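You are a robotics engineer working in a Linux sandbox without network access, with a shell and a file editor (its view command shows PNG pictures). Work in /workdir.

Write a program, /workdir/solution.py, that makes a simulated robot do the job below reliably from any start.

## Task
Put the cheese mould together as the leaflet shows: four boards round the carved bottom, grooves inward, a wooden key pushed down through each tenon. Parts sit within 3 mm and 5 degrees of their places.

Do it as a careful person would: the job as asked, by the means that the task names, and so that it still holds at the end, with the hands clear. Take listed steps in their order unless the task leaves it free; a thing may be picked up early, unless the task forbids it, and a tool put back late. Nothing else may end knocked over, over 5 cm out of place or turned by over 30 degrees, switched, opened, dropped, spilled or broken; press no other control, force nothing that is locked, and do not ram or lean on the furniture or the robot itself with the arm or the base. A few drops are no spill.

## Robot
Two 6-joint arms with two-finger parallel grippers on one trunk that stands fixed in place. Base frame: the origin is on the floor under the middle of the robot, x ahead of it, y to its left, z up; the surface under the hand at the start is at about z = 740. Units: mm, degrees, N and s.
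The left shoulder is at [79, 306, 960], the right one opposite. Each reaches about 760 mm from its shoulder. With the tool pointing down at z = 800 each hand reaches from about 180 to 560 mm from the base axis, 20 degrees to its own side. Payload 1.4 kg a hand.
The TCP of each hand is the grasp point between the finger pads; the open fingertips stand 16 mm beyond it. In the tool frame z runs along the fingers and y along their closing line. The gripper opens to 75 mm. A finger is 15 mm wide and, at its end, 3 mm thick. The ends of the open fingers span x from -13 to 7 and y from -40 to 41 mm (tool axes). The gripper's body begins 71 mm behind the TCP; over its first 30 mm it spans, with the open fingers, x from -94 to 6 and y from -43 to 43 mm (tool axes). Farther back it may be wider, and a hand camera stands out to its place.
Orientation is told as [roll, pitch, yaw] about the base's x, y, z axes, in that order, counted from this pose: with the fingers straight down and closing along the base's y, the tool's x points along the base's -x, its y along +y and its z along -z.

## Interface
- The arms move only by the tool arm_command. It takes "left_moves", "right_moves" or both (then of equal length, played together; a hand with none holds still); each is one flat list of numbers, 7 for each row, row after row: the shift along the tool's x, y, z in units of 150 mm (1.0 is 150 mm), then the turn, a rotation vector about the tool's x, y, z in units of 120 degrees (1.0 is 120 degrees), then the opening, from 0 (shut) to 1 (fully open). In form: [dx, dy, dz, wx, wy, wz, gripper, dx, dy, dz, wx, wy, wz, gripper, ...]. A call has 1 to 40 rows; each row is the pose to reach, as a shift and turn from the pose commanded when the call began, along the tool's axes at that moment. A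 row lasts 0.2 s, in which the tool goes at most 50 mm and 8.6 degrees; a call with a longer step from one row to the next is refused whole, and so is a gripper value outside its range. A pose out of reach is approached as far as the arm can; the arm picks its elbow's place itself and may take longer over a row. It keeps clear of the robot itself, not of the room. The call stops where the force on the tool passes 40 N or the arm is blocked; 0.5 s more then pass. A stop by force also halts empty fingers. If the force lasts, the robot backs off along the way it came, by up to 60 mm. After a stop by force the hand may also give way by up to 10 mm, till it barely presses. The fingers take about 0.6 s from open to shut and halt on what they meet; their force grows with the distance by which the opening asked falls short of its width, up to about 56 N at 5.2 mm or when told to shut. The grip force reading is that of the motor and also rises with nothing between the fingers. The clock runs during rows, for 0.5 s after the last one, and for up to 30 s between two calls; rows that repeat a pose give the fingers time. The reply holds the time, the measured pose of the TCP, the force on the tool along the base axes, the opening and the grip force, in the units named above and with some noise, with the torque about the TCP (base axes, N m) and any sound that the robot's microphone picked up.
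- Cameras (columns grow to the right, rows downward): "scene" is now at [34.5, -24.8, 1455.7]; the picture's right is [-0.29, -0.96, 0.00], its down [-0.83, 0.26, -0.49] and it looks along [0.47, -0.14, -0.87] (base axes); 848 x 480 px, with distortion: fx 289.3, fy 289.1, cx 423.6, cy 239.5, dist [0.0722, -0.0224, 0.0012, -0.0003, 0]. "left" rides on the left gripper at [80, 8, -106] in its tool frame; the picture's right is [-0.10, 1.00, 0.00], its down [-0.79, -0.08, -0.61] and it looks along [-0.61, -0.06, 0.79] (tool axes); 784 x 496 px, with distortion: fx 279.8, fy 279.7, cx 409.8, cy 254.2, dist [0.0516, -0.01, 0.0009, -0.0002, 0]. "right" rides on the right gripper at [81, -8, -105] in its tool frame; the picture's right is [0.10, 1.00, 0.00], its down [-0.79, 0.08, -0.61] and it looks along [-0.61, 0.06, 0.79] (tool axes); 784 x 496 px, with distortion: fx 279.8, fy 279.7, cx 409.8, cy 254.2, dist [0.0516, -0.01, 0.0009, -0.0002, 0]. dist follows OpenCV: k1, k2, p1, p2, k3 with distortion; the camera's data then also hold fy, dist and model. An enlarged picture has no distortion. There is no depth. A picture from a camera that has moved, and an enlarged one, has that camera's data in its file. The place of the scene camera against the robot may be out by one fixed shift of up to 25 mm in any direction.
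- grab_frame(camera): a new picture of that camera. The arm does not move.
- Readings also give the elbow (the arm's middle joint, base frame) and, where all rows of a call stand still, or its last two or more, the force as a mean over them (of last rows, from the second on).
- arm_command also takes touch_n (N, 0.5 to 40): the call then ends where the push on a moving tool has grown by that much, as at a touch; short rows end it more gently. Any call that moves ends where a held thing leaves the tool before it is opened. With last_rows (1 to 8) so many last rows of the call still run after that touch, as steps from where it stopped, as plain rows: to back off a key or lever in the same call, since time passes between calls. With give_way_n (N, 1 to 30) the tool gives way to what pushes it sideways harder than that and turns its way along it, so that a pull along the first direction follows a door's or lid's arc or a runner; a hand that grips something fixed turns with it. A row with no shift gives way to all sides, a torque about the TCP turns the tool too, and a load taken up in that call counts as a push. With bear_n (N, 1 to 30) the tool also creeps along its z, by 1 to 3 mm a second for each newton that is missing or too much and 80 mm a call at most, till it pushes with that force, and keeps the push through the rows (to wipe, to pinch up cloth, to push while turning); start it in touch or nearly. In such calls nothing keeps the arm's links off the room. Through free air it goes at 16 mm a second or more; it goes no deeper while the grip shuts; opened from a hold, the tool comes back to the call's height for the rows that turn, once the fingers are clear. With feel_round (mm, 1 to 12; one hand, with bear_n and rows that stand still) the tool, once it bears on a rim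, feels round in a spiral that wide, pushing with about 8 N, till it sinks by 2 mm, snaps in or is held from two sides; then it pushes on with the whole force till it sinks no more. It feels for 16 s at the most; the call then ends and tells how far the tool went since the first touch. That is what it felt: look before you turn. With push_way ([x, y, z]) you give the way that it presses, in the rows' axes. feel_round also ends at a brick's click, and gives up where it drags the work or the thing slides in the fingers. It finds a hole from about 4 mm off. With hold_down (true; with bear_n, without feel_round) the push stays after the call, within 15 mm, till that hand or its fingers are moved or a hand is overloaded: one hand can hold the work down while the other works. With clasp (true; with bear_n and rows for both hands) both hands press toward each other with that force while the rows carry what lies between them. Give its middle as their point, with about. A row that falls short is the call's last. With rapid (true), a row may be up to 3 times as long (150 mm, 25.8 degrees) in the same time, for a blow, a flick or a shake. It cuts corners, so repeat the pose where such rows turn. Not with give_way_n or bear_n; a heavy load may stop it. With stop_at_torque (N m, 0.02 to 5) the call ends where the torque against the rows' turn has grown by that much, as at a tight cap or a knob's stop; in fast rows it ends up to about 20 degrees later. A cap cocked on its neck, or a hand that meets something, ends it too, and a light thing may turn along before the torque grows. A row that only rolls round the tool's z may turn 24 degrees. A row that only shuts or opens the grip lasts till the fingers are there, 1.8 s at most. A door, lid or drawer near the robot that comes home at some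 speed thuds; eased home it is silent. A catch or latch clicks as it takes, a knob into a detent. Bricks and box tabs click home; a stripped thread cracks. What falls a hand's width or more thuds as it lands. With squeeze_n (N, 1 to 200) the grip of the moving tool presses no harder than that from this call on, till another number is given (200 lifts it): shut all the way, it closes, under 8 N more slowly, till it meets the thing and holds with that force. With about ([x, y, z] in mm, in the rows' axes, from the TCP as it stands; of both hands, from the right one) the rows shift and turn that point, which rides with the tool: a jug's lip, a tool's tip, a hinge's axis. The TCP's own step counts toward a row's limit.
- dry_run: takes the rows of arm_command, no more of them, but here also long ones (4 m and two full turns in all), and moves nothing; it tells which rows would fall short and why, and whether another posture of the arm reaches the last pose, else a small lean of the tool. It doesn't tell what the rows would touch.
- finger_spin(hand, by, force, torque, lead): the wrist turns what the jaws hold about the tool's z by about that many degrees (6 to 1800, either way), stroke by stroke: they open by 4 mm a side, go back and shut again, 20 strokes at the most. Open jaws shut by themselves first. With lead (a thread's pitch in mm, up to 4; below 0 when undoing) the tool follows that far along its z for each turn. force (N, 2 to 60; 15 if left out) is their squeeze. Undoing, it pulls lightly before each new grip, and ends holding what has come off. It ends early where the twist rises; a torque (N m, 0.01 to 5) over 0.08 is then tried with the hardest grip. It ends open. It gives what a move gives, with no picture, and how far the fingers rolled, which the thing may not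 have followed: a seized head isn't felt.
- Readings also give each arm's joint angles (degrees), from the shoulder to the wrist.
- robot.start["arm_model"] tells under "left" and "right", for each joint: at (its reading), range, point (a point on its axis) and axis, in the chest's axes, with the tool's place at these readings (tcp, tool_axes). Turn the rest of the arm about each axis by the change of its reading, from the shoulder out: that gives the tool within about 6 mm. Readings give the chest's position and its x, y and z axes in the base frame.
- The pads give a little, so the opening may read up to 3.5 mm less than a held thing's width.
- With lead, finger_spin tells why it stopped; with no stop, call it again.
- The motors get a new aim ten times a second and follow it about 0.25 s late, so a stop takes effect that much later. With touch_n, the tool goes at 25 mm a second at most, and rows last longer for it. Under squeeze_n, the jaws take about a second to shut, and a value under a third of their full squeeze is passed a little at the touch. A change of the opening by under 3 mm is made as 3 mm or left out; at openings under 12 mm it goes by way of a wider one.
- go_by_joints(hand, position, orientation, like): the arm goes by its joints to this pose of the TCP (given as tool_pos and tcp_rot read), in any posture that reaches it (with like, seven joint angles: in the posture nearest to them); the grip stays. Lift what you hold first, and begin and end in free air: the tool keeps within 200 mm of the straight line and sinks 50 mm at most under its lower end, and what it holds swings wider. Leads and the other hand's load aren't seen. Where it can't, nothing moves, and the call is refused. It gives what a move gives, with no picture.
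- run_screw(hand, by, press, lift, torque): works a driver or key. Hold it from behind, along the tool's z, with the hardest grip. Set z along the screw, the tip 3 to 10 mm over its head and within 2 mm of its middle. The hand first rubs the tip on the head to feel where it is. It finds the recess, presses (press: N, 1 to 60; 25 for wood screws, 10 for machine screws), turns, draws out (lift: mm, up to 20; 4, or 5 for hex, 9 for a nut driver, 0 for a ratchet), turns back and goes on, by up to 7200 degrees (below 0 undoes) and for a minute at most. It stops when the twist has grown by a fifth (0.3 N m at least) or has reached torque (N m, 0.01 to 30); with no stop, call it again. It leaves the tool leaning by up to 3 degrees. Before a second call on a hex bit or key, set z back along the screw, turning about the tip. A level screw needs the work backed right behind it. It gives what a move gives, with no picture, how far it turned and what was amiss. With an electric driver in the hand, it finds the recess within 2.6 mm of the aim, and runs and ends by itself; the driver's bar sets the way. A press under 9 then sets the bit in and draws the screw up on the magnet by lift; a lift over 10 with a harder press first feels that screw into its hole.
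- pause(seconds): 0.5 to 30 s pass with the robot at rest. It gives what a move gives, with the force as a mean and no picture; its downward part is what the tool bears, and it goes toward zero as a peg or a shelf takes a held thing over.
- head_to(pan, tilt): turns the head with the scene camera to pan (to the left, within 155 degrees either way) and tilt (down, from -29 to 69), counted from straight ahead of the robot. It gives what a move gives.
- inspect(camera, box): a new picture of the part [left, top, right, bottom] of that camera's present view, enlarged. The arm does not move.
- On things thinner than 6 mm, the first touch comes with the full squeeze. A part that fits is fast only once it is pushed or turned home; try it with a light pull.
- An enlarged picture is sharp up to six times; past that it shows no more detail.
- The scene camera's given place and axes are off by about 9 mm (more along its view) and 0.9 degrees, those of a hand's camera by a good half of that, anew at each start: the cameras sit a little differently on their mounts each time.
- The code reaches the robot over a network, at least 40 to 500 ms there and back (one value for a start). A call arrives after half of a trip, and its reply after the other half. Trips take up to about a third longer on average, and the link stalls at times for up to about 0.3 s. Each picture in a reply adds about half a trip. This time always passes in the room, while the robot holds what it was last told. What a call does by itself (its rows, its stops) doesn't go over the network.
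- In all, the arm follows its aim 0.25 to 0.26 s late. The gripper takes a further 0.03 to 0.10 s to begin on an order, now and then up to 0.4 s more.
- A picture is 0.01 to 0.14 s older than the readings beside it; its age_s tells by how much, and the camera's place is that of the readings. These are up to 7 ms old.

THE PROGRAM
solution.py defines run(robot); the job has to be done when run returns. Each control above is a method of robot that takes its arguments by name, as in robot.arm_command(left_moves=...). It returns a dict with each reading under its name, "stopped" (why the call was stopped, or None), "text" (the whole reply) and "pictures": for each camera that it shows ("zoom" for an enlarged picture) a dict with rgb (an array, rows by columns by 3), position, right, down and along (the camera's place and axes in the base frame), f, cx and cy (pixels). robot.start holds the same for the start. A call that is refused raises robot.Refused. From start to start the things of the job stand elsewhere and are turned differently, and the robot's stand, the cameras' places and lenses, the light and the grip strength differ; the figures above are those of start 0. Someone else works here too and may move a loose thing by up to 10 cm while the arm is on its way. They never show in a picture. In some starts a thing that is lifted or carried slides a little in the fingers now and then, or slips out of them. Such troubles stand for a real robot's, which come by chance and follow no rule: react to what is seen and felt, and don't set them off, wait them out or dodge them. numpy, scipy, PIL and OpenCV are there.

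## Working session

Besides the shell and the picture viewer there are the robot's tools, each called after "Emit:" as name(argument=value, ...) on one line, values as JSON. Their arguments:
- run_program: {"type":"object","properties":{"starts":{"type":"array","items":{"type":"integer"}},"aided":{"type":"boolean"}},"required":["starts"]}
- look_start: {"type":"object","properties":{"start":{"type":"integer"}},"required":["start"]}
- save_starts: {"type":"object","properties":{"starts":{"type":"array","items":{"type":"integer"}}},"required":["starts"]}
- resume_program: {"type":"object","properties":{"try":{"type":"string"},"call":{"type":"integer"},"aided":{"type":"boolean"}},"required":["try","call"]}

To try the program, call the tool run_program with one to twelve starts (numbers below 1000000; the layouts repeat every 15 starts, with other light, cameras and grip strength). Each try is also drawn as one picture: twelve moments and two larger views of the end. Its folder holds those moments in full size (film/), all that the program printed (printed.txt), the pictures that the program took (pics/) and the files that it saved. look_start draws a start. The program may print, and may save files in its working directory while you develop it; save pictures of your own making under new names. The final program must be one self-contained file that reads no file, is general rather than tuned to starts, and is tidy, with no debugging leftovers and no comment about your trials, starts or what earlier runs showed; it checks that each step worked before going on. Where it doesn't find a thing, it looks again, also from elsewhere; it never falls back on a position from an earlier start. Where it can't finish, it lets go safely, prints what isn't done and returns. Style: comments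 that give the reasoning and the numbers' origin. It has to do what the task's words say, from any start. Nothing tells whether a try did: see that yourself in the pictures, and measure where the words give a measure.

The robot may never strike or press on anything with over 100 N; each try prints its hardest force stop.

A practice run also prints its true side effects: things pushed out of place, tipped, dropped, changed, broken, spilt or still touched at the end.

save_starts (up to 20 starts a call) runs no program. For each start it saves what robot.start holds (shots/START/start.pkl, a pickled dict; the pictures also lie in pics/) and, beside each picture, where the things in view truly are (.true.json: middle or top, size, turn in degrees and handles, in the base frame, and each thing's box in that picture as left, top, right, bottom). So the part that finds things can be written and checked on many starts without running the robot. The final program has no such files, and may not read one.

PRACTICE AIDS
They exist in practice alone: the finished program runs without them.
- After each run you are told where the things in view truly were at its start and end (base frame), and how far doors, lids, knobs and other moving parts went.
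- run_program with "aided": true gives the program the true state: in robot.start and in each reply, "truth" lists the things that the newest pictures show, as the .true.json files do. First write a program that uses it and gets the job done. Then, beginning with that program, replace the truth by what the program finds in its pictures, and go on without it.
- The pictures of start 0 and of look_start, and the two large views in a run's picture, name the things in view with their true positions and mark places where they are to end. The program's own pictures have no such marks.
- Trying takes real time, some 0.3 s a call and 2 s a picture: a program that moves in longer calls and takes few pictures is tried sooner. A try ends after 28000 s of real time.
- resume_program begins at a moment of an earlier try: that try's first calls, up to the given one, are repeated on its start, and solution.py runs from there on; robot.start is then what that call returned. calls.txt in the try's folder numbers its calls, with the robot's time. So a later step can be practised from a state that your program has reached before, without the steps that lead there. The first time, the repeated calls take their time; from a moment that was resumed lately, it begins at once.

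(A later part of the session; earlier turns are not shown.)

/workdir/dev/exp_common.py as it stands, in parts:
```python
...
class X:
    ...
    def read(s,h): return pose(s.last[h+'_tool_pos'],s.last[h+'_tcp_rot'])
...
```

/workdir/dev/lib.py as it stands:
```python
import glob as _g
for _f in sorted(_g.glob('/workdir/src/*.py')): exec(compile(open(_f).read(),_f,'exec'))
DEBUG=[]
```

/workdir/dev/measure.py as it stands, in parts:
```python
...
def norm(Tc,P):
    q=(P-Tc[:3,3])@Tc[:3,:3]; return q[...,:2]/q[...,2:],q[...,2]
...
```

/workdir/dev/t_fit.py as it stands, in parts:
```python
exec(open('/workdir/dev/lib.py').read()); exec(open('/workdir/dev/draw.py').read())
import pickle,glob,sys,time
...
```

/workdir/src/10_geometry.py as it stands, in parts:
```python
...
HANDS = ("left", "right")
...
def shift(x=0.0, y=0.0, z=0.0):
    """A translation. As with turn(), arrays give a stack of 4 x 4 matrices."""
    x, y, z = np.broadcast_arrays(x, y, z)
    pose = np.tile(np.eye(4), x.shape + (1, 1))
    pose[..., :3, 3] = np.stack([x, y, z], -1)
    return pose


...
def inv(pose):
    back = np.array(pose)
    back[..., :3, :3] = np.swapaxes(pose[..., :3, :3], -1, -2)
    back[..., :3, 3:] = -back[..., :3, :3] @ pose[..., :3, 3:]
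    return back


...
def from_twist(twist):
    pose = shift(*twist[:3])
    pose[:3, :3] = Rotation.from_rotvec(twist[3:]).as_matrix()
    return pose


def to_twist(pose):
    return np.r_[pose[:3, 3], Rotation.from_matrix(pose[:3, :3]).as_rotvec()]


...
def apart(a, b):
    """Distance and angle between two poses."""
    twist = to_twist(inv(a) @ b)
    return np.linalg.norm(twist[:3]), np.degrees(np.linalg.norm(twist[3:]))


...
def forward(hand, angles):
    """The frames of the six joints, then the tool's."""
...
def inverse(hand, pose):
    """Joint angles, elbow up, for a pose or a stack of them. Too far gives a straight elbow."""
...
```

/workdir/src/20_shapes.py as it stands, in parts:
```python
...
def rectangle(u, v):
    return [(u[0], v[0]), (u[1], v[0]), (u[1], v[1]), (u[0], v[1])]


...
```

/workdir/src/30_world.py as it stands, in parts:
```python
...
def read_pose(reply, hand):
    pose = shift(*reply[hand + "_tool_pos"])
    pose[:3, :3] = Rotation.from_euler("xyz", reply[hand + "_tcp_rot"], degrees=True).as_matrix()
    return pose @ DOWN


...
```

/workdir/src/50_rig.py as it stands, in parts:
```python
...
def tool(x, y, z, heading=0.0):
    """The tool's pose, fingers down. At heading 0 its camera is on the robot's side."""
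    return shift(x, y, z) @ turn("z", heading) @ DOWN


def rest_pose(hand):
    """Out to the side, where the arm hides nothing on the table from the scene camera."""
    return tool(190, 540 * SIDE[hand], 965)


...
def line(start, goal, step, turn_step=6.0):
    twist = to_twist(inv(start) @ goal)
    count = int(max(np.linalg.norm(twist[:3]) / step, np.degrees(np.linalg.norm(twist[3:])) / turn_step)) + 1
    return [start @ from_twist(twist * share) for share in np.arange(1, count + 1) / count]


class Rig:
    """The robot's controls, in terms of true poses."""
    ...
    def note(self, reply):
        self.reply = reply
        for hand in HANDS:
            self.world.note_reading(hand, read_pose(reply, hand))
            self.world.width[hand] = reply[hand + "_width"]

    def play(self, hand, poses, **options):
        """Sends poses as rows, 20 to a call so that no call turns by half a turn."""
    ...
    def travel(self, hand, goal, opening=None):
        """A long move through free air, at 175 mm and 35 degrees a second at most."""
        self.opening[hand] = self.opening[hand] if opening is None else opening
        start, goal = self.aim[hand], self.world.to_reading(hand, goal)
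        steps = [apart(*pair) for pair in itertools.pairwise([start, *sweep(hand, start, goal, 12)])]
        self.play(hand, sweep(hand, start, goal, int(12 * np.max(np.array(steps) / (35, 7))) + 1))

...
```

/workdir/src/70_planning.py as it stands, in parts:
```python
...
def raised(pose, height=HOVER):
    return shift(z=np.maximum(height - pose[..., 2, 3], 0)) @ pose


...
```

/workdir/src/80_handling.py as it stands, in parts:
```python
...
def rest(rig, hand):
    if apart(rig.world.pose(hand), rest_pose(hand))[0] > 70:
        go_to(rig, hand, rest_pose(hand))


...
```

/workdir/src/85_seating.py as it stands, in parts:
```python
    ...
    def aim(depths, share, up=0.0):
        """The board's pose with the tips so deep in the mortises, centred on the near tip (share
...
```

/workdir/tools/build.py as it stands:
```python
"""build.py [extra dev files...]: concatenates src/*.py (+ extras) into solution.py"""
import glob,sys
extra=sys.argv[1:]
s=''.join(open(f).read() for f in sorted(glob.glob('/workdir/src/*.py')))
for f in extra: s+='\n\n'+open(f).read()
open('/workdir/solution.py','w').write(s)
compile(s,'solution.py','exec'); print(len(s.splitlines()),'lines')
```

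Emit:
run_program(starts=[34,43,20], aided=true)

```text
start 34: the program crashed; ended at 122 s after 109 calls; force stops 0; side effects: none; picture: runs/011_start34/film.png
truly, at the start (base frame, mm): carved mould bottom middle [479.0, -79.0, 751.0], turned -67.0 degrees; tenon board middle [518.0, 94.0, 772.0], turned 28.0 degrees; mortise board middle [581.0, 298.0, 772.0], turned 143.0 degrees; tenon board middle [560.0, -222.0, 772.0], turned -163.0 degrees; mortise board middle [464.0, -342.0, 772.0], turned -4.0 degrees; wooden key middle [502.0, 195.0, 773.0], turned -90.0 degrees; wooden key middle [562.0, 195.0, 773.0], turned -90.0 degrees; wooden key middle [502.0, -395.0, 773.0], turned -90.0 degrees
truly, at the end (base frame, mm): carved mould bottom middle [479.0, -79.0, 751.0], turned -67.0 degrees; tenon board middle [518.0, 94.0, 772.0], turned 28.0 degrees; mortise board middle [581.0, 298.0, 772.0], turned 143.0 degrees; tenon board middle [560.0, -222.0, 772.0], turned -163.0 degrees; mortise board middle [464.0, -342.0, 772.0], turned -4.0 degrees; wooden key middle [502.0, 195.0, 773.0], turned -90.0 degrees; wooden key middle [562.0, 195.0, 773.0], turned -90.0 degrees; wooden key middle [502.0, -395.0, 773.0], turned -90.0 degrees; wooden key middle [562.0, -395.0, 773.0], turned -90.0 degrees; leaflet middle [888.0, -11.0, 873.0], turned -93.0 degrees
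Traceback (most recent call last):
  File "solution.py", line 1600, in run
    rig.play(hand,line(rig.aim[hand],goal,25)[:-1]+rows)
    ~~~~~~~~^^^^^^^^^^^^^^^^^^^^^^^^^^^^^^^^^^^^^^^^^^^^
  File "solution.py", line 795, in play
    raise Trouble(f"the {hand} arm stopped: {self.reply['stopped'] or 'out of reach'}")
<run_path>.Trouble: the right arm stopped: out of reach

start 43: the program crashed; ended at 4 s after 1 calls; force stops 0; side effects: none; picture: runs/011_start43/film.png
truly, at the start (base frame, mm): carved mould bottom middle [521.0, 104.0, 751.0], turned -52.0 degrees; tenon board middle [496.0, 368.0, 772.0], turned 7.0 degrees; mortise board middle [380.0, 566.0, 772.0], turned -144.0 degrees; tenon board middle [305.0, 56.0, 772.0], turned 177.0 degrees; mortise board middle [595.0, -102.0, 772.0], turned 117.0 degrees; wooden key middle [452.0, 445.0, 773.0], turned -90.0 degrees; wooden key middle [512.0, 445.0, 773.0], turned -90.0 degrees; wooden key middle [452.0, -145.0, 773.0], turned -90.0 degrees; wooden key middle [512.0, -145.0, 773.0], turned -90.0 degrees
truly, at the end (base frame, mm): carved mould bottom middle [521.0, 104.0, 751.0], turned -52.0 degrees; tenon board middle [496.0, 368.0, 772.0], turned 7.0 degrees; mortise board middle [380.0, 566.0, 772.0], turned -144.0 degrees; tenon board middle [305.0, 56.0, 772.0], turned 177.0 degrees; mortise board middle [595.0, -102.0, 772.0], turned 117.0 degrees; wooden key middle [452.0, 445.0, 773.0], turned -90.0 degrees; wooden key middle [512.0, 445.0, 773.0], turned -90.0 degrees; wooden key middle [452.0, -145.0, 773.0], turned -90.0 degrees; wooden key middle [512.0, -145.0, 773.0], turned -90.0 degrees; leaflet middle [801.0, 78.0, 873.0], turned -83.0 degrees
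Traceback (most recent call last):
  File "solution.py", line 1592, in run
    rig.travel(hand,raised(p)); rig.travel(hand,p)
    ~~~~~~~~~~^^^^^^^^^^^^^^^^
  File "solution.py", line 802, in travel
    self.play(hand, sweep(hand, start, goal, int(12 * np.max(np.array(steps) / (35, 7))) + 1))
    ~~~~~~~~~^^^^^^^^^^^^^^^^^^^^^^^^^^^^^^^^^^^^^^^^^^^^^^^^^^^^^^^^^^^^^^^^^^^^^^^^^^^^^^^^^
  File "solution.py", line 795, in play
    raise Trouble(f"the {hand} arm stopped: {self.reply['stopped'] or 'out of reach'}")
<run_path>.Trouble: the left arm stopped: out of reach

start 20: the program crashed; ended at 120 s after 109 calls; force stops 0; side effects: none; picture: runs/011_start20/film.png
truly, at the start (base frame, mm): carved mould bottom middle [468.0, -47.0, 751.0], turned 16.0 degrees; tenon board middle [594.0, 119.0, 772.0], turned -19.0 degrees; mortise board middle [374.0, 128.0, 772.0], turned -175.0 degrees; tenon board middle [335.0, 64.0, 772.0], turned -175.0 degrees; mortise board middle [668.0, -200.0, 772.0], turned 94.0 degrees; wooden key middle [452.0, 245.0, 773.0], turned -90.0 degrees; wooden key middle [512.0, 245.0, 773.0], turned -90.0 degrees; wooden key middle [452.0, -345.0, 773.0], turned -90.0 degrees; wooden key middle [512.0, -345.0, 773.0], turned -90.0 degrees
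truly, at the end (base frame, mm): carved mould bottom middle [468.0, -47.0, 751.0], turned 16.0 degrees; tenon board middle [594.0, 119.0, 772.0], turned -19.0 degrees; mortise board middle [374.0, 128.0, 772.0], turned -175.0 degrees; tenon board middle [335.0, 64.0, 772.0], turned -175.0 degrees; mortise board middle [668.0, -200.0, 772.0], turned 94.0 degrees; wooden key middle [452.0, 245.0, 773.0], turned -90.0 degrees; wooden key middle [512.0, 245.0, 773.0], turned -90.0 degrees; wooden key middle [452.0, -345.0, 773.0], turned -90.0 degrees; wooden key middle [512.0, -345.0, 773.0], turned -90.0 degrees; leaflet middle [836.0, -85.0, 873.0], turned -88.0 degrees
Traceback (most recent call last):
  File "solution.py", line 1600, in run
    rig.play(hand,line(rig.aim[hand],goal,25)[:-1]+rows)
    ~~~~~~~~^^^^^^^^^^^^^^^^^^^^^^^^^^^^^^^^^^^^^^^^^^^^
  File "solution.py", line 795, in play
    raise Trouble(f"the {hand} arm stopped: {self.reply['stopped'] or 'out of reach'}")
<run_path>.Trouble: the right arm stopped: out of reach
```

```bash
cd /workdir; cat > dev/exp_lag.py <<'EOF'
import pickle
def run(robot):
    rig=Rig(robot); rng=np.random.default_rng(1); log=[]
    def safe(f,*a):
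        try: f(*a)
        except Trouble as t: print(t,[ (k,v) for k,v in rig.reply.items() if 'reach' in k], rig.reply[hand+'_joint angles'],rig.reply[hand+'_tool_pos'])
    for hand,p in (("left",tool(350,70,850)),("right",tool(380,-60,850,30))):
        safe(rig.travel,hand,raised(p)); safe(rig.travel,hand,p)
        base=rig.aim[hand].copy()
        for k in range(70):
            size=[0.5,1,2,4,8][k%5]
            step=np.r_[rng.normal(0,size,3),np.radians(rng.normal(0,size/4,3))]
            goal=rig.aim[hand]@from_twist(step)
            if apart(goal,base)[0]>25 or goal[2,3]<845: goal=base
            rows=[goal]*(1+(k//5)%2*2)
            safe(rig.play,hand,line(rig.aim[hand],goal,25)[:-1]+rows)
            r1=rig.world.read[hand].copy(); q1=rig.reply[hand+'_joint angles']; F=rig.reply[hand+'_force']
            r2=None
            if k%7==0:
                rig.note(robot.pause(seconds=1)); r2=read_pose(rig.reply,hand)
            log.append((hand,rig.aim[hand].copy(),r1,q1,F,r2,rig.reply['t'],len(rows)))
            pickle.dump(log,open('lag.pkl','wb'))
        safe(rig.push,hand,(0,0,100)); safe(rig.travel,hand,rest_pose(hand))
EOF
python3 tools/build.py dev/exp_lag.py
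```

```text
1610 lines
```

Emit:
run_program(starts=[34,43,20], aided=true)

```text
start 34: the program ran to its end; ended at 189 s after 168 calls; force stops 0; side effects: none; picture: runs/012_start34/film.png
truly, at the start (base frame, mm): carved mould bottom middle [479.0, -79.0, 751.0], turned -67.0 degrees; tenon board middle [518.0, 94.0, 772.0], turned 28.0 degrees; mortise board middle [581.0, 298.0, 772.0], turned 143.0 degrees; tenon board middle [560.0, -222.0, 772.0], turned -163.0 degrees; mortise board middle [464.0, -342.0, 772.0], turned -4.0 degrees; wooden key middle [502.0, 195.0, 773.0], turned -90.0 degrees; wooden key middle [562.0, 195.0, 773.0], turned -90.0 degrees; wooden key middle [502.0, -395.0, 773.0], turned -90.0 degrees
truly, at the end (base frame, mm): carved mould bottom middle [479.0, -79.0, 751.0], turned -67.0 degrees; tenon board middle [518.0, 94.0, 772.0], turned 28.0 degrees; mortise board middle [581.0, 298.0, 772.0], turned 143.0 degrees; tenon board middle [560.0, -222.0, 772.0], turned -163.0 degrees; mortise board middle [464.0, -342.0, 772.0], turned -4.0 degrees; wooden key middle [502.0, 195.0, 773.0], turned -90.0 degrees; wooden key middle [562.0, 195.0, 773.0], turned -90.0 degrees; wooden key middle [502.0, -395.0, 773.0], turned -90.0 degrees; wooden key middle [562.0, -395.0, 773.0], turned -90.0 degrees

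start 43: the program ran to its end; ended at 197 s after 168 calls; force stops 0; side effects: none; picture: runs/012_start43/film.png
truly, at the start (base frame, mm): carved mould bottom middle [521.0, 104.0, 751.0], turned -52.0 degrees; tenon board middle [496.0, 368.0, 772.0], turned 7.0 degrees; mortise board middle [380.0, 566.0, 772.0], turned -144.0 degrees; tenon board middle [305.0, 56.0, 772.0], turned 177.0 degrees; mortise board middle [595.0, -102.0, 772.0], turned 117.0 degrees; wooden key middle [452.0, 445.0, 773.0], turned -90.0 degrees; wooden key middle [512.0, 445.0, 773.0], turned -90.0 degrees; wooden key middle [452.0, -145.0, 773.0], turned -90.0 degrees; wooden key middle [512.0, -145.0, 773.0], turned -90.0 degrees
truly, at the end (base frame, mm): carved mould bottom middle [521.0, 104.0, 751.0], turned -52.0 degrees; tenon board middle [496.0, 368.0, 772.0], turned 7.0 degrees; mortise board middle [380.0, 566.0, 772.0], turned -144.0 degrees; tenon board middle [305.0, 56.0, 772.0], turned 177.0 degrees; mortise board middle [595.0, -102.0, 772.0], turned 117.0 degrees; wooden key middle [452.0, 445.0, 773.0], turned -90.0 degrees; wooden key middle [512.0, 445.0, 773.0], turned -90.0 degrees; wooden key middle [452.0, -145.0, 773.0], turned -90.0 degrees; wooden key middle [512.0, -145.0, 773.0], turned -90.0 degrees
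the left arm stopped: out of reach [('left hand out of reach, approached as far as the arm can', 'row 18 (row 18: the arm would meet the other arm; short by 34.0 mm and 0.0 degrees)')] [29.7, 29.7, 0.0, 83.0, 67.2, 89.8, 29.6] [363.3, 101.0, 909.8]
the left arm stopped: out of reach [('left hand out of reach, approached as far as the arm can', 'row 1 (row 1: the arm would meet the other arm; short by 33.0 mm and 0.0 degrees)')] [29.5, 29.9, 0.0, 83.0, 67.0, 89.6, 29.7] [364.5, 101.5, 908.8]
the left arm stopped: out of reach [('left hand out of reach, approached as far as the arm can', 'row 1 (row 1: the arm would meet the other arm; short by 12.0 mm and 2.0 degrees)')] [29.6, 30.6, 0.0, 82.7, 67.2, 90.0, 29.9] [364.9, 101.9, 905.5]
the left arm stopped: out of reach [('left hand out of reach, approached as far as the arm can', 'row 1 (row 1: the arm would meet the other arm; short by 5.0 mm and 1.0 degrees)')] [29.2, 26.7, 0.0, 88.3, 64.7, 90.2, 31.6] [354.3, 109.5, 906.2]
the left arm stopped: out of reach [('left hand out of reach, approached as far as the arm can', 'row 1 (row 1: the arm would meet the other arm; short by 6.0 mm and 3.0 degrees)')] [29.2, 26.7, 0.0, 88.3, 64.7, 90.2, 31.6] [354.3, 109.5, 906.1]
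the left arm stopped: out of reach [('left hand out of reach, approached as far as the arm can', 'row 1 (row 1: the arm would meet the other arm; short by 5.0 mm and 2.0 degrees)')] [29.2, 26.6, 0.0, 87.3, 65.4, 89.2, 32.5] [355.5, 105.5, 911.8]
the left arm stopped: out of reach [('left hand out of reach, approached as far as the arm can', 'row 1 (row 1: the arm would meet the other arm; short by 11.0 mm and 3.0 degrees)')] [29.4, 29.6, 0.0, 82.8, 66.7, 89.5, 29.9] [366.7, 100.0, 911.1]
the left arm stopped: out of reach [('left hand out of reach, approached as far as the arm can', 'row 1 (row 1: the arm would meet the other arm; short by 4.0 mm and 1.0 degrees)')] [29.6, 31.4, 0.0, 80.7, 69.6, 91.0, 30.4] [365.5, 104.4, 909.4]
the left arm stopped: out of reach [('left hand out of reach, approached as far as the arm can', 'row 4 (row 4: joint 4 at its end (1 is at the shoulder); short by 18.0 mm and 0.0 degrees)')] [25.9, 34.4, 0.0, 60.8, 87.7, 87.4, 27.3] [378.5, 114.4, 978.7]

start 20: the program ran to its end; ended at 187 s after 168 calls; force stops 0; side effects: none; picture: runs/012_start20/film.png
truly, at the start (base frame, mm): carved mould bottom middle [468.0, -47.0, 751.0], turned 16.0 degrees; tenon board middle [594.0, 119.0, 772.0], turned -19.0 degrees; mortise board middle [374.0, 128.0, 772.0], turned -175.0 degrees; tenon board middle [335.0, 64.0, 772.0], turned -175.0 degrees; mortise board middle [668.0, -200.0, 772.0], turned 94.0 degrees; wooden key middle [452.0, 245.0, 773.0], turned -90.0 degrees; wooden key middle [512.0, 245.0, 773.0], turned -90.0 degrees; wooden key middle [452.0, -345.0, 773.0], turned -90.0 degrees; wooden key middle [512.0, -345.0, 773.0], turned -90.0 degrees
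truly, at the end (base frame, mm): carved mould bottom middle [468.0, -47.0, 751.0], turned 16.0 degrees; tenon board middle [594.0, 119.0, 772.0], turned -19.0 degrees; mortise board middle [374.0, 128.0, 772.0], turned -175.0 degrees; tenon board middle [335.0, 64.0, 772.0], turned -175.0 degrees; mortise board middle [668.0, -200.0, 772.0], turned 94.0 degrees; wooden key middle [452.0, 245.0, 773.0], turned -90.0 degrees; wooden key middle [512.0, 245.0, 773.0], turned -90.0 degrees; wooden key middle [452.0, -345.0, 773.0], turned -90.0 degrees; wooden key middle [512.0, -345.0, 773.0], turned -90.0 degrees
```

```bash
cd /workdir; cat > dev/a_lag.py <<'EOF'
exec(open('/workdir/dev/lib.py').read())
import pickle,sys
import matplotlib; matplotlib.use('Agg'); import matplotlib.pyplot as plt
fig,ax=plt.subplots(4,6,figsize=(20,12)); r=0
for run in ('012_start34','012_start20'):
    log=pickle.load(open(f'/workdir/runs/{run}/lag.pkl','rb'))
    for hand in HANDS:
        Lg=[l for l in log if l[0]==hand]
        qa=np.array([inverse(hand,l[1]) for l in Lg]); qr=np.array([inverse(hand,l[2]) for l in Lg])
        n=np.array([l[7] for l in Lg])[1:]
        for j in range(6):
            d=(qa[1:]-qr[:-1])[:,j]; lag=(qa-qr)[1:,j]
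            ax[r,j].scatter(d,lag,c=n,s=12); ax[r,j].set_xlim(-2.5,2.5); ax[r,j].grid(); ax[r,j].set_title(f'{run} {hand} j{j}')
        print(run,hand,'creep',[round(apart(l[2],l[5])[0],2) for l in Lg if l[5] is not None])
        r+=1
plt.tight_layout(); plt.savefig('/workdir/pics/lag.png',dpi=80)
EOF
python3 dev/a_lag.py
```

```text
Traceback (most recent call last):
  File "/workdir/dev/a_lag.py", line 3, in <module>
    import matplotlib; matplotlib.use('Agg'); import matplotlib.pyplot as plt
    ^^^^^^^^^^^^^^^^^
ModuleNotFoundError: No module named 'matplotlib'
```

```bash
cd /workdir; cat > dev/plot.py <<'EOF'
def scatter_grid(panels,cols,name,w=260,h=220):
    rows=(len(panels)+cols-1)//cols
    im=np.full((rows*h,cols*w,3),255,np.uint8)
    for k,(x,y,c,title,xl,yl) in enumerate(panels):
        ox,oy=(k%cols)*w,(k//cols)*h
        P=lambda a,b:(int(ox+10+(a-xl[0])/(xl[1]-xl[0])*(w-20)),int(oy+h-10-(b-yl[0])/(yl[1]-yl[0])*(h-30)))
        cv2.rectangle(im,P(xl[0],yl[0]),P(xl[1],yl[1]),(0,0,0)); cv2.line(im,P(xl[0],0),P(xl[1],0),(190,190,190)); cv2.line(im,P(0,yl[0]),P(0,yl[1]),(190,190,190))
        for a,b,cc in zip(x,y,c): cv2.circle(im,P(np.clip(a,*xl),np.clip(b,*yl)),2,[(200,0,0),(0,0,220),(0,150,0)][int(cc)%3],-1)
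        cv2.putText(im,title,(ox+10,oy+14),0,0.42,(0,0,0))
    cv2.imwrite(name,im)
EOF
cat > dev/a_lag.py <<'EOF'
exec(open('/workdir/dev/lib.py').read()); exec(open('/workdir/dev/plot.py').read())
import pickle,sys
pan=[]
for run in ('012_start34','012_start20'):
    log=pickle.load(open(f'/workdir/runs/{run}/lag.pkl','rb'))
    for hand in HANDS:
        Lg=[l for l in log if l[0]==hand]
        qa=np.array([inverse(hand,l[1]) for l in Lg]); qr=np.array([inverse(hand,l[2]) for l in Lg])
        n=np.array([l[7] for l in Lg])[1:]
        for j in range(6):
            d=(qa[1:]-qr[:-1])[:,j]; lag=(qa-qr)[1:,j]
            pan.append((d,lag,n>1,f'{run[4:]} {hand} j{j} x+-3 y+-1.5',(-3,3),(-1.5,1.5)))
        print(run,hand,'creep',[round(apart(l[2],l[5])[0],2) for l in Lg if l[5] is not None])
scatter_grid(pan,6,'/workdir/pics/lag.png')
EOF
python3 dev/a_lag.py
```

```text
012_start34 left creep [np.float64(0.1), np.float64(0.1), np.float64(0.14), np.float64(0.17), np.float64(0.1), np.float64(0.1), np.float64(0.1), np.float64(0.1), np.float64(0.14), np.float64(0.32)]
012_start34 right creep [np.float64(0.1), np.float64(0.14), np.float64(0.24), np.float64(0.1), np.float64(0.58), np.float64(0.0), np.float64(0.1), np.float64(0.14), np.float64(0.0), np.float64(0.3)]
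012_start20 left creep [np.float64(0.1), np.float64(0.1), np.float64(0.17), np.float64(0.17), np.float64(0.14), np.float64(0.1), np.float64(0.14), np.float64(0.14), np.float64(0.33), np.float64(0.1)]
012_start20 right creep [np.float64(0.57), np.float64(0.1), np.float64(0.57), np.float64(0.28), np.float64(0.1), np.float64(0.0), np.float64(0.24), np.float64(0.14), np.float64(0.14), np.float64(1.1)]
```

View /workdir/pics/lag.png

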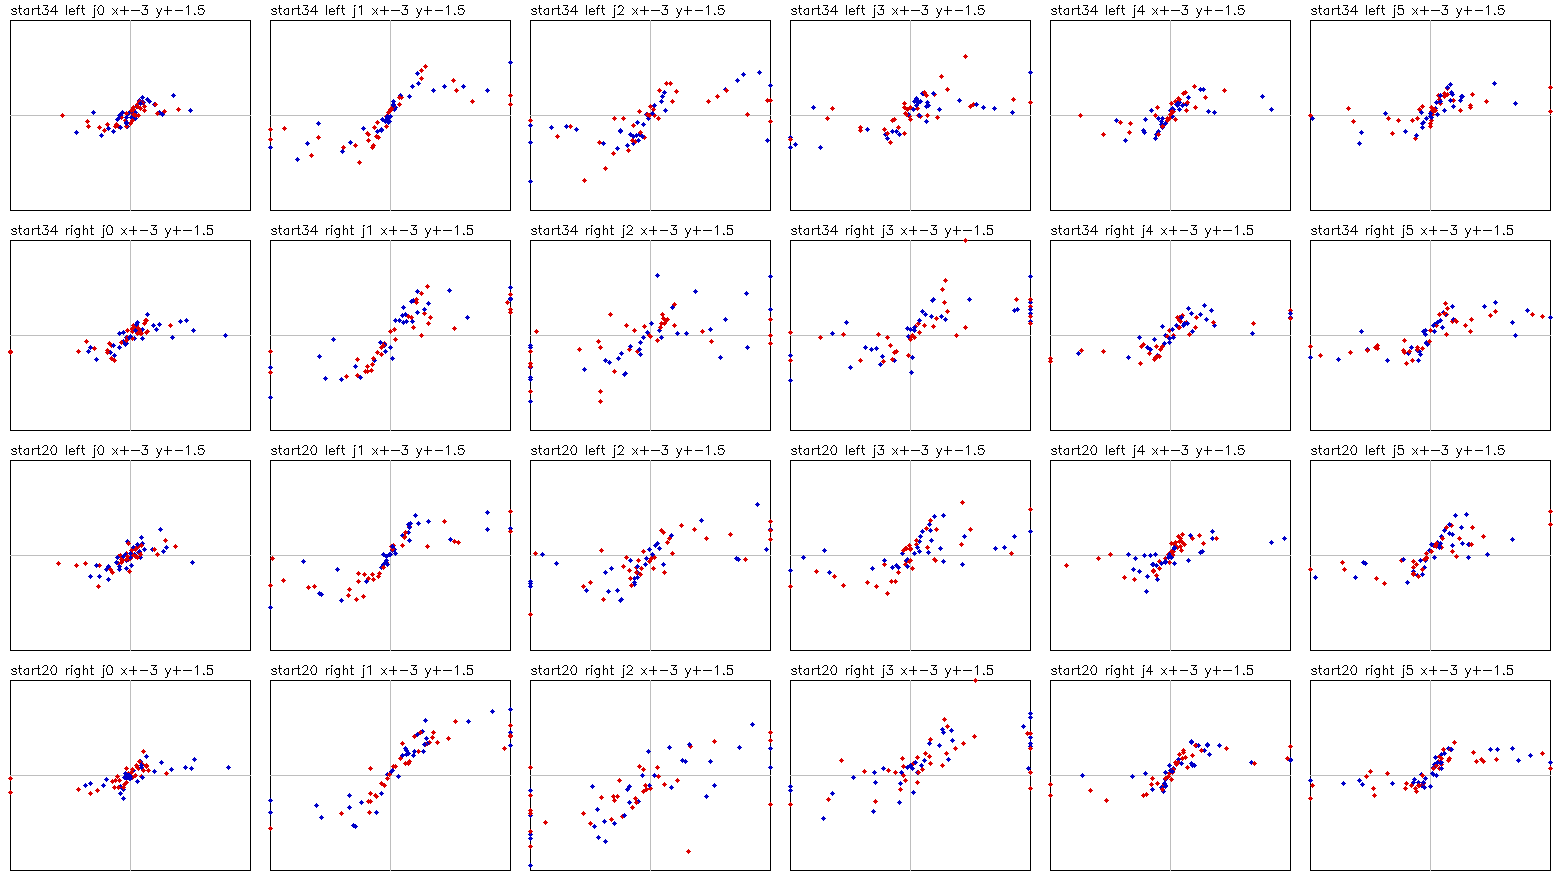

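```bash
cd /workdir; cat > dev/a_lag2.py <<'EOF'
exec(open('/workdir/dev/lib.py').read()); exec(open('/workdir/dev/plot.py').read())
import pickle,sys
np.set_printoptions(precision=2,suppress=True,linewidth=200)
log=pickle.load(open(f'/workdir/runs/012_start34/lag.pkl','rb'))
for hand in HANDS[:1]:
    Lg=[l for l in log if l[0]==hand]
    for l in Lg:
        if l[5] is not None: print('pause',np.degrees(to_twist(inv(l[2])@l[5])[3:]), inverse(hand,l[5])-inverse(hand,l[2]))
    qa=np.array([inverse(hand,l[1]) for l in Lg]); qr=np.array([inverse(hand,l[2]) for l in Lg]); qj=np.array([l[3] for l in Lg])
    for k in range(1,32): print(Lg[k][7],'daim',qa[k]-qa[k-1],'dread',qr[k]-qr[k-1],'djoint',np.delete(qj[k]-qj[k-1],2))
EOF
python3 dev/a_lag2.py
```

```text
pause [0. 0. 0.] [ 0.01 -0.01  0.02 -0.01  0.    0.01]
pause [0. 0. 0.] [-0.01  0.01 -0.02  0.01 -0.   -0.01]
pause [-0.1 -0.  -0. ] [-0.03  0.08 -0.1   0.08 -0.08 -0.03]
pause [0. 0. 0.] [-0.    0.02 -0.06  0.03 -0.   -0.  ]
pause [0. 0. 0.] [ 0.01  0.02 -0.03  0.01 -0.    0.01]
pause [0. 0. 0.] [ 0.   -0.01 -0.01  0.02  0.    0.  ]
pause [ 0.1  0.  -0. ] [ 0.03 -0.06  0.07 -0.07  0.08  0.03]
pause [0. 0. 0.] [ 0.01  0.02 -0.03  0.01  0.    0.01]
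pause [0. 0. 0.] [ 0.   -0.03  0.05 -0.02  0.    0.  ]
pause [-0.   -0.1  -0.01] [-0.05 -0.03  0.02 -0.08 -0.05 -0.05]
1 daim [ 0.12  0.03  0.03 -0.1   0.06  0.26] dread [ 0.04  0.05  0.04 -0.09  0.    0.04] djoint [ 0.   0.1  0.  -0.1  0.  -0.1]
1 daim [ 0.2   0.07 -0.35  0.12  0.26  0.05] dread [ 0.27  0.23 -0.27 -0.01  0.08  0.16] djoint [-0.3  0.2 -0.2  0.1 -0.1 -0.2]
1 daim [ 0.23  1.94 -2.93  2.22  0.48  1.25] dread [ 0.2   2.06 -3.03  2.53  0.19  1.11] djoint [-0.2  2.1 -3.   2.4 -0.2 -1.1]
1 daim [-0.55 -2.16  3.37 -2.44 -0.74 -1.62] dread [-0.23 -1.65  3.33 -2.52 -0.54 -1.14] djoint [ 0.2 -1.7  3.3 -2.5  0.5  1.1]
3 daim [-0.05 -0.19  0.28 -0.17  0.26  0.03] dread [-0.04 -0.2   0.22 -0.14  0.16  0.06] djoint [ 0.2 -0.2  0.2 -0.1 -0.1  0. ]
3 daim [-0.2   0.03 -0.06 -0.23 -0.15 -0.37] dread [-0.09  0.09 -0.24  0.15 -0.    0.01] djoint [ 0.   0.  -0.1  0.   0.   0.1]
3 daim [-0.16  0.2  -0.38  0.16  0.05 -0.42] dread [-0.2  -0.06  0.02 -0.32 -0.01 -0.7 ] djoint [ 0.2  0.  -0.1 -0.2  0.   0.6]
3 daim [ 0.16  0.21  0.12  0.74 -0.24 -0.34] dread [ 0.16  0.01 -0.04  0.53 -0.01 -0.34] djoint [-0.1  0.   0.   0.5  0.1  0.3]
3 daim [ 0.25 -0.25  0.04 -0.5   0.09  1.09] dread [ 0.16 -0.06  0.05 -0.13  0.02  0.86] djoint [-0.2  0.   0.  -0.1 -0.1 -0.9]
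1 daim [-0.02  0.02 -0.15  0.23 -0.1  -0.08] dread [-0.07  0.03 -0.09  0.04 -0.14  0.03] djoint [ 0.1  0.  -0.1  0.1  0.2  0.1]
1 daim [ 0.17 -0.06 -0.25  0.52  0.23  0.09] dread [ 0.04  0.04 -0.47  0.65  0.03  0.04] djoint [-0.1  0.  -0.4  0.5 -0.1  0. ]
1 daim [ 0.48 -0.29  0.56 -0.67  0.27 -0.26] dread [ 0.45 -0.05  0.08 -0.2   0.25 -0.05] djoint [-0.4  0.   0.  -0.1 -0.2  0. ]
1 daim [-0.4  -0.93  1.98 -2.48 -0.8  -1.59] dread [-0.04 -0.6   1.65 -2.39 -0.35 -1.43] djoint [ 0.1 -0.6  1.7 -2.4  0.4  1.4]
1 daim [ 0.16 -1.49  1.35  0.87  0.52  1.09] dread [-0.07 -1.63  1.49  0.52  0.16  0.53] djoint [ 0.  -1.6  1.4  0.6 -0.2 -0.5]
3 daim [ 0.03 -0.    0.02  0.11  0.05 -0.26] dread [-0.01  0.06 -0.08  0.07 -0.08 -0.01] djoint [0. 0. 0. 0. 0. 0.]
3 daim [-0.01 -0.24  0.01  0.05 -0.03  0.2 ] dread [0. 0. 0. 0. 0. 0.] djoint [0. 0. 0. 0. 0. 0.]
3 daim [ 0.21 -0.41  1.17 -1.23 -0.1  -0.55] dread [ 0.15 -0.66  1.38 -1.    0.04 -0.25] djoint [-0.1 -0.6  1.4 -1.   0.   0.2]
3 daim [-0.74 -1.46  1.62 -0.39 -0.01  0.11] dread [-0.39 -1.33  1.52 -0.42 -0.04  0.01] djoint [ 0.3 -1.4  1.6 -0.5  0.   0. ]
3 daim [-0.32 -2.44  2.05 -1.85 -0.44  1.02] dread [-0.42 -2.84  2.43 -2.02 -0.35  0.74] djoint [ 0.4 -2.8  2.4 -2.   0.4 -0.7]
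1 daim [-0.04  0.04 -0.31  0.49  0.24 -0.17] dread [-0.23 -0.12  0.11  0.23  0.03 -0.04] djoint [ 0.3 -0.1  0.   0.3  0.   0. ]
1 daim [ 0.1   0.07 -0.33  0.27 -0.15  0.23] dread [ 0.1   0.09 -0.49  0.32 -0.05  0.1 ] djoint [-0.1  0.1 -0.4  0.3  0.  -0.1]
1 daim [-0.01  0.08 -0.24  0.27 -0.44 -0.48] dread [ 0.07  0.03 -0.17  0.29 -0.03 -0.04] djoint [-0.1 -0.1 -0.1  0.2  0.   0.1]
1 daim [-0.05 -0.61 -0.11 -0.16  1.16 -0.1 ] dread [ 0.03 -0.45 -0.08 -0.04  0.44 -0.26] djoint [ 0.  -0.3 -0.2  0.  -0.4  0.2]
1 daim [ 0.46  7.72 -7.35  3.97 -0.41  0.74] dread [ 0.15  6.69 -6.65  3.32 -0.06  0.49] djoint [-0.2  6.6 -6.6  3.3  0.  -0.5]
3 daim [-0.14 -0.04 -0.07  0.13 -0.12  0.07] dread [ 0.03  0.08 -0.27  0.19  0.    0.03] djoint [ 0.   0.1 -0.2  0.2  0.1  0. ]
3 daim [ 0.17  0.19 -0.79  0.78  0.13  0.11] dread [ 0.03  0.13 -0.59  0.47  0.    0.03] djoint [ 0.   0.1 -0.6  0.4  0.   0. ]
3 daim [ 0.48  0.9  -0.94  0.68  0.82  0.59] dread [ 0.48  1.28 -1.8   1.44  0.62  0.88] djoint [-0.5  1.3 -1.8  1.5 -0.7 -0.9]
3 daim [ 0.14  0.4  -0.72  0.24  0.07  0.31] dread [ 0.11  0.21 -0.3   0.09 -0.    0.11] djoint [-0.1  0.2 -0.4  0.1  0.  -0.1]
3 daim [ 1.    3.85 -7.14  5.62 -1.36  3.65] dread [ 1.12  4.12 -7.67  5.73 -0.74  3.54] djoint [-1.1  4.1 -7.6  5.8  0.8 -3.5]
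1 daim [ 0.15 -0.17  0.19 -0.1   0.36  0.01] dread [ 0.01  0.02 -0.03  0.01 -0.    0.01] djoint [ 0.   0.   0.  -0.1  0.   0. ]
1 daim [ 0.03 -0.03 -0.33  0.24 -0.02  0.33] dread [ 0.03 -0.13  0.14 -0.02 -0.02  0.53] djoint [ 0.   0.   0.   0.1  0.  -0.6]
```

```bash
cd /workdir; cat > dev/exp_lag.py <<'EOF'
import pickle
def run(robot):
    rig=Rig(robot); rng=np.random.default_rng(1); log=[]
    np.set_printoptions(precision=2,suppress=True,linewidth=200)
    rest(rig,'right')
    hand='left'
    p=tool(340,100,850)
    rig.travel(hand,raised(p)); rig.travel(hand,p)
    base=rig.aim[hand].copy()
    for name,back,step in (('y',(0,14,0),2.0),('y',(0,14,0),4.0),('y',(0,8,0),1.0),('z',(5,5,14),2.0),('x',(-14,0,0),2.0)):
        print(name,back,step)
        u=np.array(back)/np.linalg.norm(back); side=np.array([1.,0,0]) if name!='x' else np.array([0,1.,0])
        for lat,deep in ((0,0),(0,0),(0,0),(0.5,0),(1.0,0),(0,0),(-0.5,0),(0,2),(0,4),(0,0)):
            g=shift(*(side*lat-u*deep))@base; s=shift(*(side*lat+back))@base
            rig.play(hand,line(rig.aim[hand],s,8)+[s]+line(s,g,step))
            e=rig.world.read[hand]@inv(g)
            print('  ',lat,deep,rig.world.read[hand][:3,3]-g[:3,3],np.degrees(to_twist(e)[3:]))
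EOF
python3 tools/build.py dev/exp_lag.py
```

```text
1604 lines
```

Emit:
run_program(starts=[34,20], aided=true)

```text
start 34: the program ran to its end; ended at 145 s after 53 calls; force stops 0; side effects: none; picture: runs/013_start34/film.png
truly, at the start (base frame, mm): carved mould bottom middle [479.0, -79.0, 751.0], turned -67.0 degrees; tenon board middle [518.0, 94.0, 772.0], turned 28.0 degrees; mortise board middle [581.0, 298.0, 772.0], turned 143.0 degrees; tenon board middle [560.0, -222.0, 772.0], turned -163.0 degrees; mortise board middle [464.0, -342.0, 772.0], turned -4.0 degrees; wooden key middle [502.0, 195.0, 773.0], turned -90.0 degrees; wooden key middle [562.0, 195.0, 773.0], turned -90.0 degrees; wooden key middle [502.0, -395.0, 773.0], turned -90.0 degrees
truly, at the end (base frame, mm): carved mould bottom middle [479.0, -79.0, 751.0], turned -67.0 degrees; tenon board middle [518.0, 94.0, 772.0], turned 28.0 degrees; mortise board middle [581.0, 298.0, 772.0], turned 143.0 degrees; tenon board middle [560.0, -222.0, 772.0], turned -163.0 degrees; mortise board middle [464.0, -342.0, 772.0], turned -4.0 degrees; wooden key middle [502.0, 195.0, 773.0], turned -90.0 degrees; wooden key middle [562.0, 195.0, 773.0], turned -90.0 degrees; wooden key middle [502.0, -395.0, 773.0], turned -90.0 degrees; wooden key middle [562.0, -395.0, 773.0], turned -90.0 degrees
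y (0, 14, 0) 2.0
   0 0 [-0.3  0.9  1.7] [-0.2  0.   0. ]
   0 0 [-0.4  0.9  0.8] [-0.1  0.1  0. ]
   0 0 [-0.   0.6  0.9] [-0.2  0.   0. ]
   0.5 0 [0.7 0.9 1. ] [-0.2 -0.1 -0. ]
   1.0 0 [-0.   1.3  0.7] [-0.2  0.   0. ]
   0 0 [-0.5  0.   0.9] [-0.2 -0.1 -0. ]
   -0.5 0 [0.4 1.1 1.1] [-0.2  0.   0. ]
   0 2 [-0.5 -0.1  0.9] [-0.2 -0.1 -0. ]
   0 4 [0.8 0.1 0.7] [-0.2 -0.1 -0. ]
   0 0 [-0.2  0.4  0.7] [-0.1  0.   0. ]
y (0, 14, 0) 4.0
   0 0 [0.2 0.  0.5] [-0.2 -0.1 -0. ]
   0 0 [0.5 0.2 1. ] [-0.2  0.   0. ]
   0 0 [ 0.7 -0.5  1.3] [-0.2 -0.1 -0. ]
   0.5 0 [0.6 0.4 1.7] [-0.2  0.   0. ]
   1.0 0 [-0.4  0.8  1.3] [-0.2 -0.1 -0. ]
   0 0 [-0.2  0.6  1.4] [-0.2 -0.1 -0. ]
   -0.5 0 [-0.4  0.   2.1] [-0.2 -0.1 -0. ]
   0 2 [0.1 1.  0.9] [-0.1  0.   0. ]
   0 4 [-0.1  1.4  0.9] [-0.1  0.   0. ]
   0 0 [-0.2  1.4  0.6] [-0.1  0.   0. ]
y (0, 8, 0) 1.0
   0 0 [-0.4  0.3  0.9] [-0.1  0.   0. ]
   0 0 [-0.1  1.3  0.6] [-0.1  0.   0. ]
   0 0 [-0.   0.3  1.1] [-0.1 -0.   0.1]
   0.5 0 [-0.4  1.   0.5] [-0.1  0.1  0. ]
   1.0 0 [0.7 1.2 0.8] [-0.1  0.   0. ]
   0 0 [-0.6  0.8  0.4] [0.  0.1 0. ]
   -0.5 0 [0.6 0.9 1.3] [-0.1  0.   0. ]
   0 2 [-0.2  0.6  1.1] [-0.1  0.   0. ]
   0 4 [0.8 0.6 1.6] [-0.2 -0.1 -0. ]
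   0 0 [-0.9  0.   0.8] [-0.1  0.1  0. ]
z (5, 5, 14) 2.0
   0 0 [ 1.7 -0.1  4.1] [-0.2 -0.2 -0. ]
   0 0 [0.8 0.  2.5] [-0.2 -0.1 -0. ]
   0 0 [ 1.7 -0.9  3.1] [-0.2 -0.2 -0. ]
   0.5 0 [ 1.2 -0.2  2.9] [-0.2 -0.1 -0. ]
   1.0 0 [ 1.9 -0.2  2.6] [-0.2 -0.2 -0. ]
   0 0 [2.1 0.1 3.1] [-0.1 -0.1 -0. ]
   -0.5 0 [ 0.9 -0.4  2.3] [-0.1 -0.1 -0. ]
   0 2 [1.14 0.34 3.29] [-0.2 -0.2 -0. ]
   0 4 [0.68 0.38 2.57] [-0.2 -0.1 -0. ]
   0 0 [1.8 0.3 3.8] [-0.2 -0.2 -0. ]
x (-14, 0, 0) 2.0
   0 0 [-1.3 -0.8  1.2] [-0.1 -0.1  0.1]
   0 0 [-1.2 -0.8  1.4] [-0.1 -0.1  0.1]
   0 0 [-0.5 -1.4  1.5] [-0.1 -0.1  0.1]
   0.5 0 [-1.1 -0.8  1. ] [-0.1 -0.1  0.1]
   1.0 0 [-0.5 -1.4  0.9] [-0.1 -0.1  0.1]
   0 0 [-0.5 -1.5  1.2] [-0.1 -0.1  0.1]
   -0.5 0 [-1.  -0.7  0.5] [-0.1 -0.1  0.1]
   0 2 [-0.9 -0.4  1.5] [-0.1 -0.1  0.1]
   0 4 [-1.1 -1.4  0.1] [-0.1 -0.1  0.1]
   0 0 [-0.7 -1.4  0.4] [-0.2 -0.2  0.1]

start 20: the program ran to its end; ended at 145 s after 53 calls; force stops 0; side effects: none; picture: runs/013_start20/film.png
truly, at the start (base frame, mm): carved mould bottom middle [468.0, -47.0, 751.0], turned 16.0 degrees; tenon board middle [594.0, 119.0, 772.0], turned -19.0 degrees; mortise board middle [374.0, 128.0, 772.0], turned -175.0 degrees; tenon board middle [335.0, 64.0, 772.0], turned -175.0 degrees; mortise board middle [668.0, -200.0, 772.0], turned 94.0 degrees; wooden key middle [452.0, 245.0, 773.0], turned -90.0 degrees; wooden key middle [512.0, 245.0, 773.0], turned -90.0 degrees; wooden key middle [452.0, -345.0, 773.0], turned -90.0 degrees; wooden key middle [512.0, -345.0, 773.0], turned -90.0 degrees
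truly, at the end (base frame, mm): carved mould bottom middle [468.0, -47.0, 751.0], turned 16.0 degrees; tenon board middle [594.0, 119.0, 772.0], turned -19.0 degrees; mortise board middle [374.0, 128.0, 772.0], turned -175.0 degrees; tenon board middle [335.0, 64.0, 772.0], turned -175.0 degrees; mortise board middle [668.0, -200.0, 772.0], turned 94.0 degrees; wooden key middle [452.0, 245.0, 773.0], turned -90.0 degrees; wooden key middle [512.0, 245.0, 773.0], turned -90.0 degrees; wooden key middle [452.0, -345.0, 773.0], turned -90.0 degrees; wooden key middle [512.0, -345.0, 773.0], turned -90.0 degrees
y (0, 14, 0) 2.0
   0 0 [-0.3 -0.9  0.1] [-0.6  0.  -0.2]
   0 0 [0.2 1.1 0.9] [-0.6  0.  -0.1]
   0 0 [ 0.6 -0.6  0.5] [-0.6  0.  -0.2]
   0.5 0 [-0.  -0.5  0.9] [-0.6  0.  -0.1]
   1.0 0 [ 0.3 -0.4  0.9] [-0.6  0.  -0.1]
   0 0 [ 0.1 -0.8  1. ] [-0.6  0.  -0.1]
   -0.5 0 [ 0.2 -0.4  1.2] [-0.6  0.  -0.1]
   0 2 [-0.2  0.   0.8] [-0.6  0.  -0.1]
   0 4 [ 0.2 -0.2  0.3] [-0.6 -0.1 -0.1]
   0 0 [-0.2  0.2  1. ] [-0.6  0.  -0.1]
y (0, 14, 0) 4.0
   0 0 [-0.9  0.6  0.8] [-0.5  0.1 -0.1]
   0 0 [ 0.4 -0.2  0.8] [-0.6  0.  -0.1]
   0 0 [-0.4  0.7  1.7] [-0.6  0.  -0.1]
   0.5 0 [ 0.2 -0.3  1.3] [-0.5  0.  -0.1]
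   1.0 0 [ 0.6 -1.5  0.4] [-0.6  0.  -0.1]
   0 0 [-0.2  0.3  0.5] [-0.6  0.  -0.1]
   -0.5 0 [-0.2 -0.4  0.7] [-0.5  0.  -0.1]
   0 2 [-0.1  0.1  1. ] [-0.5  0.1 -0.1]
   0 4 [-0.8  0.   1.3] [-0.6 -0.1 -0.1]
   0 0 [-0.5 -0.6  1.4] [-0.6  0.  -0.1]
y (0, 8, 0) 1.0
   0 0 [-0.1 -0.7  1.7] [-0.5  0.  -0.1]
   0 0 [-1.6  0.7 -0.1] [-0.4  0.2 -0.1]
   0 0 [-0.6 -0.2  0.5] [-0.5  0.1 -0.1]
   0.5 0 [-0.4 -0.5  0.6] [-0.5  0.  -0.1]
   1.0 0 [-0.2 -0.5  1.4] [-0.5  0.  -0.1]
   0 0 [-0.1 -0.2  0.6] [-0.4  0.1 -0.1]
   -0.5 0 [-1.5  0.6  0.3] [-0.3  0.3 -0.1]
   0 2 [ 0.2 -0.8  1.8] [-0.5 -0.1 -0.1]
   0 4 [-0.8  0.1 -0.3] [-0.4  0.1 -0.1]
   0 0 [-1.2 -0.4 -0.4] [-0.4  0.2 -0.1]
z (5, 5, 14) 2.0
   0 0 [ 0.5 -0.7  2.7] [-0.5  0.  -0.1]
   0 0 [ 1.1 -1.3  3.1] [-0.5 -0.1 -0.1]
   0 0 [ 0.8 -1.2  3.7] [-0.5  0.  -0.1]
   0.5 0 [ 1.  -0.1  2.4] [-0.5 -0.1 -0.1]
   1.0 0 [1.7 0.7 2.8] [-0.5  0.  -0.1]
   0 0 [0.9 0.1 2.5] [-0.4  0.  -0.2]
   -0.5 0 [0.4 0.2 2.7] [-0.5  0.  -0.1]
   0 2 [0.84 0.44 3.59] [-0.4  0.   0. ]
   0 4 [ 1.18 -0.32  3.47] [-0.5 -0.1 -0.1]
   0 0 [1.5 1.2 2.3] [-0.4  0.  -0.1]
x (-14, 0, 0) 2.0
   0 0 [-0.6 -1.8  0.1] [-0.5 -0.1 -0. ]
   0 0 [-0.4 -2.3  0.5] [-0.5 -0.1 -0. ]
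   0 0 [-0.8 -1.8  0.2] [-0.5 -0.1 -0. ]
   0.5 0 [-1.5 -1.9 -0.3] [-0.5 -0.1 -0. ]
   1.0 0 [-0.2 -2.5  1.3] [-0.5 -0.1 -0. ]
   0 0 [-0.8 -2.4  0.9] [-0.5 -0.1 -0. ]
   -0.5 0 [-1.6 -2.4  0.7] [-0.5 -0.1 -0. ]
   0 2 [-1.7 -1.4  1.1] [-0.5 -0.1 -0. ]
   0 4 [-1.4 -1.8  0.8] [-0.4 -0.1 -0. ]
   0 0 [-0.7 -1.5  0.7] [-0.4 -0.1 -0. ]
```

```bash
cd /workdir; cat > dev/exp_lag.py <<'EOF'
import pickle
def run(robot):
    rig=Rig(robot); rng=np.random.default_rng(1); log=[]
    np.set_printoptions(precision=2,suppress=True,linewidth=200)
    rest(rig,'right')
    hand='left'
    p=tool(340,100,905)
    rig.travel(hand,p)
    r=robot.go_by_joints(hand=hand,position=[340,100,860],orientation=[0,0,0]); rig.note(r); print(r['text'][:400])
    rig.aim[hand]=tool(340,100,860)
    q=inverse(hand,rig.aim[hand])
    steps=[0.06]*22+[-0.06]*34+[0.12]*14
    for s in steps:
        q=q+s*np.array([0.6,1,-1,1,1,1])
        rig.play(hand,[forward(hand,q)[-1]])
        log.append((q,inverse(hand,rig.world.read[hand]),np.delete(rig.reply[hand+'_joint angles'],2)))
    pickle.dump(log,open('lag.pkl','wb'))
EOF
python3 tools/build.py dev/exp_lag.py
```

```text
1604 lines
```

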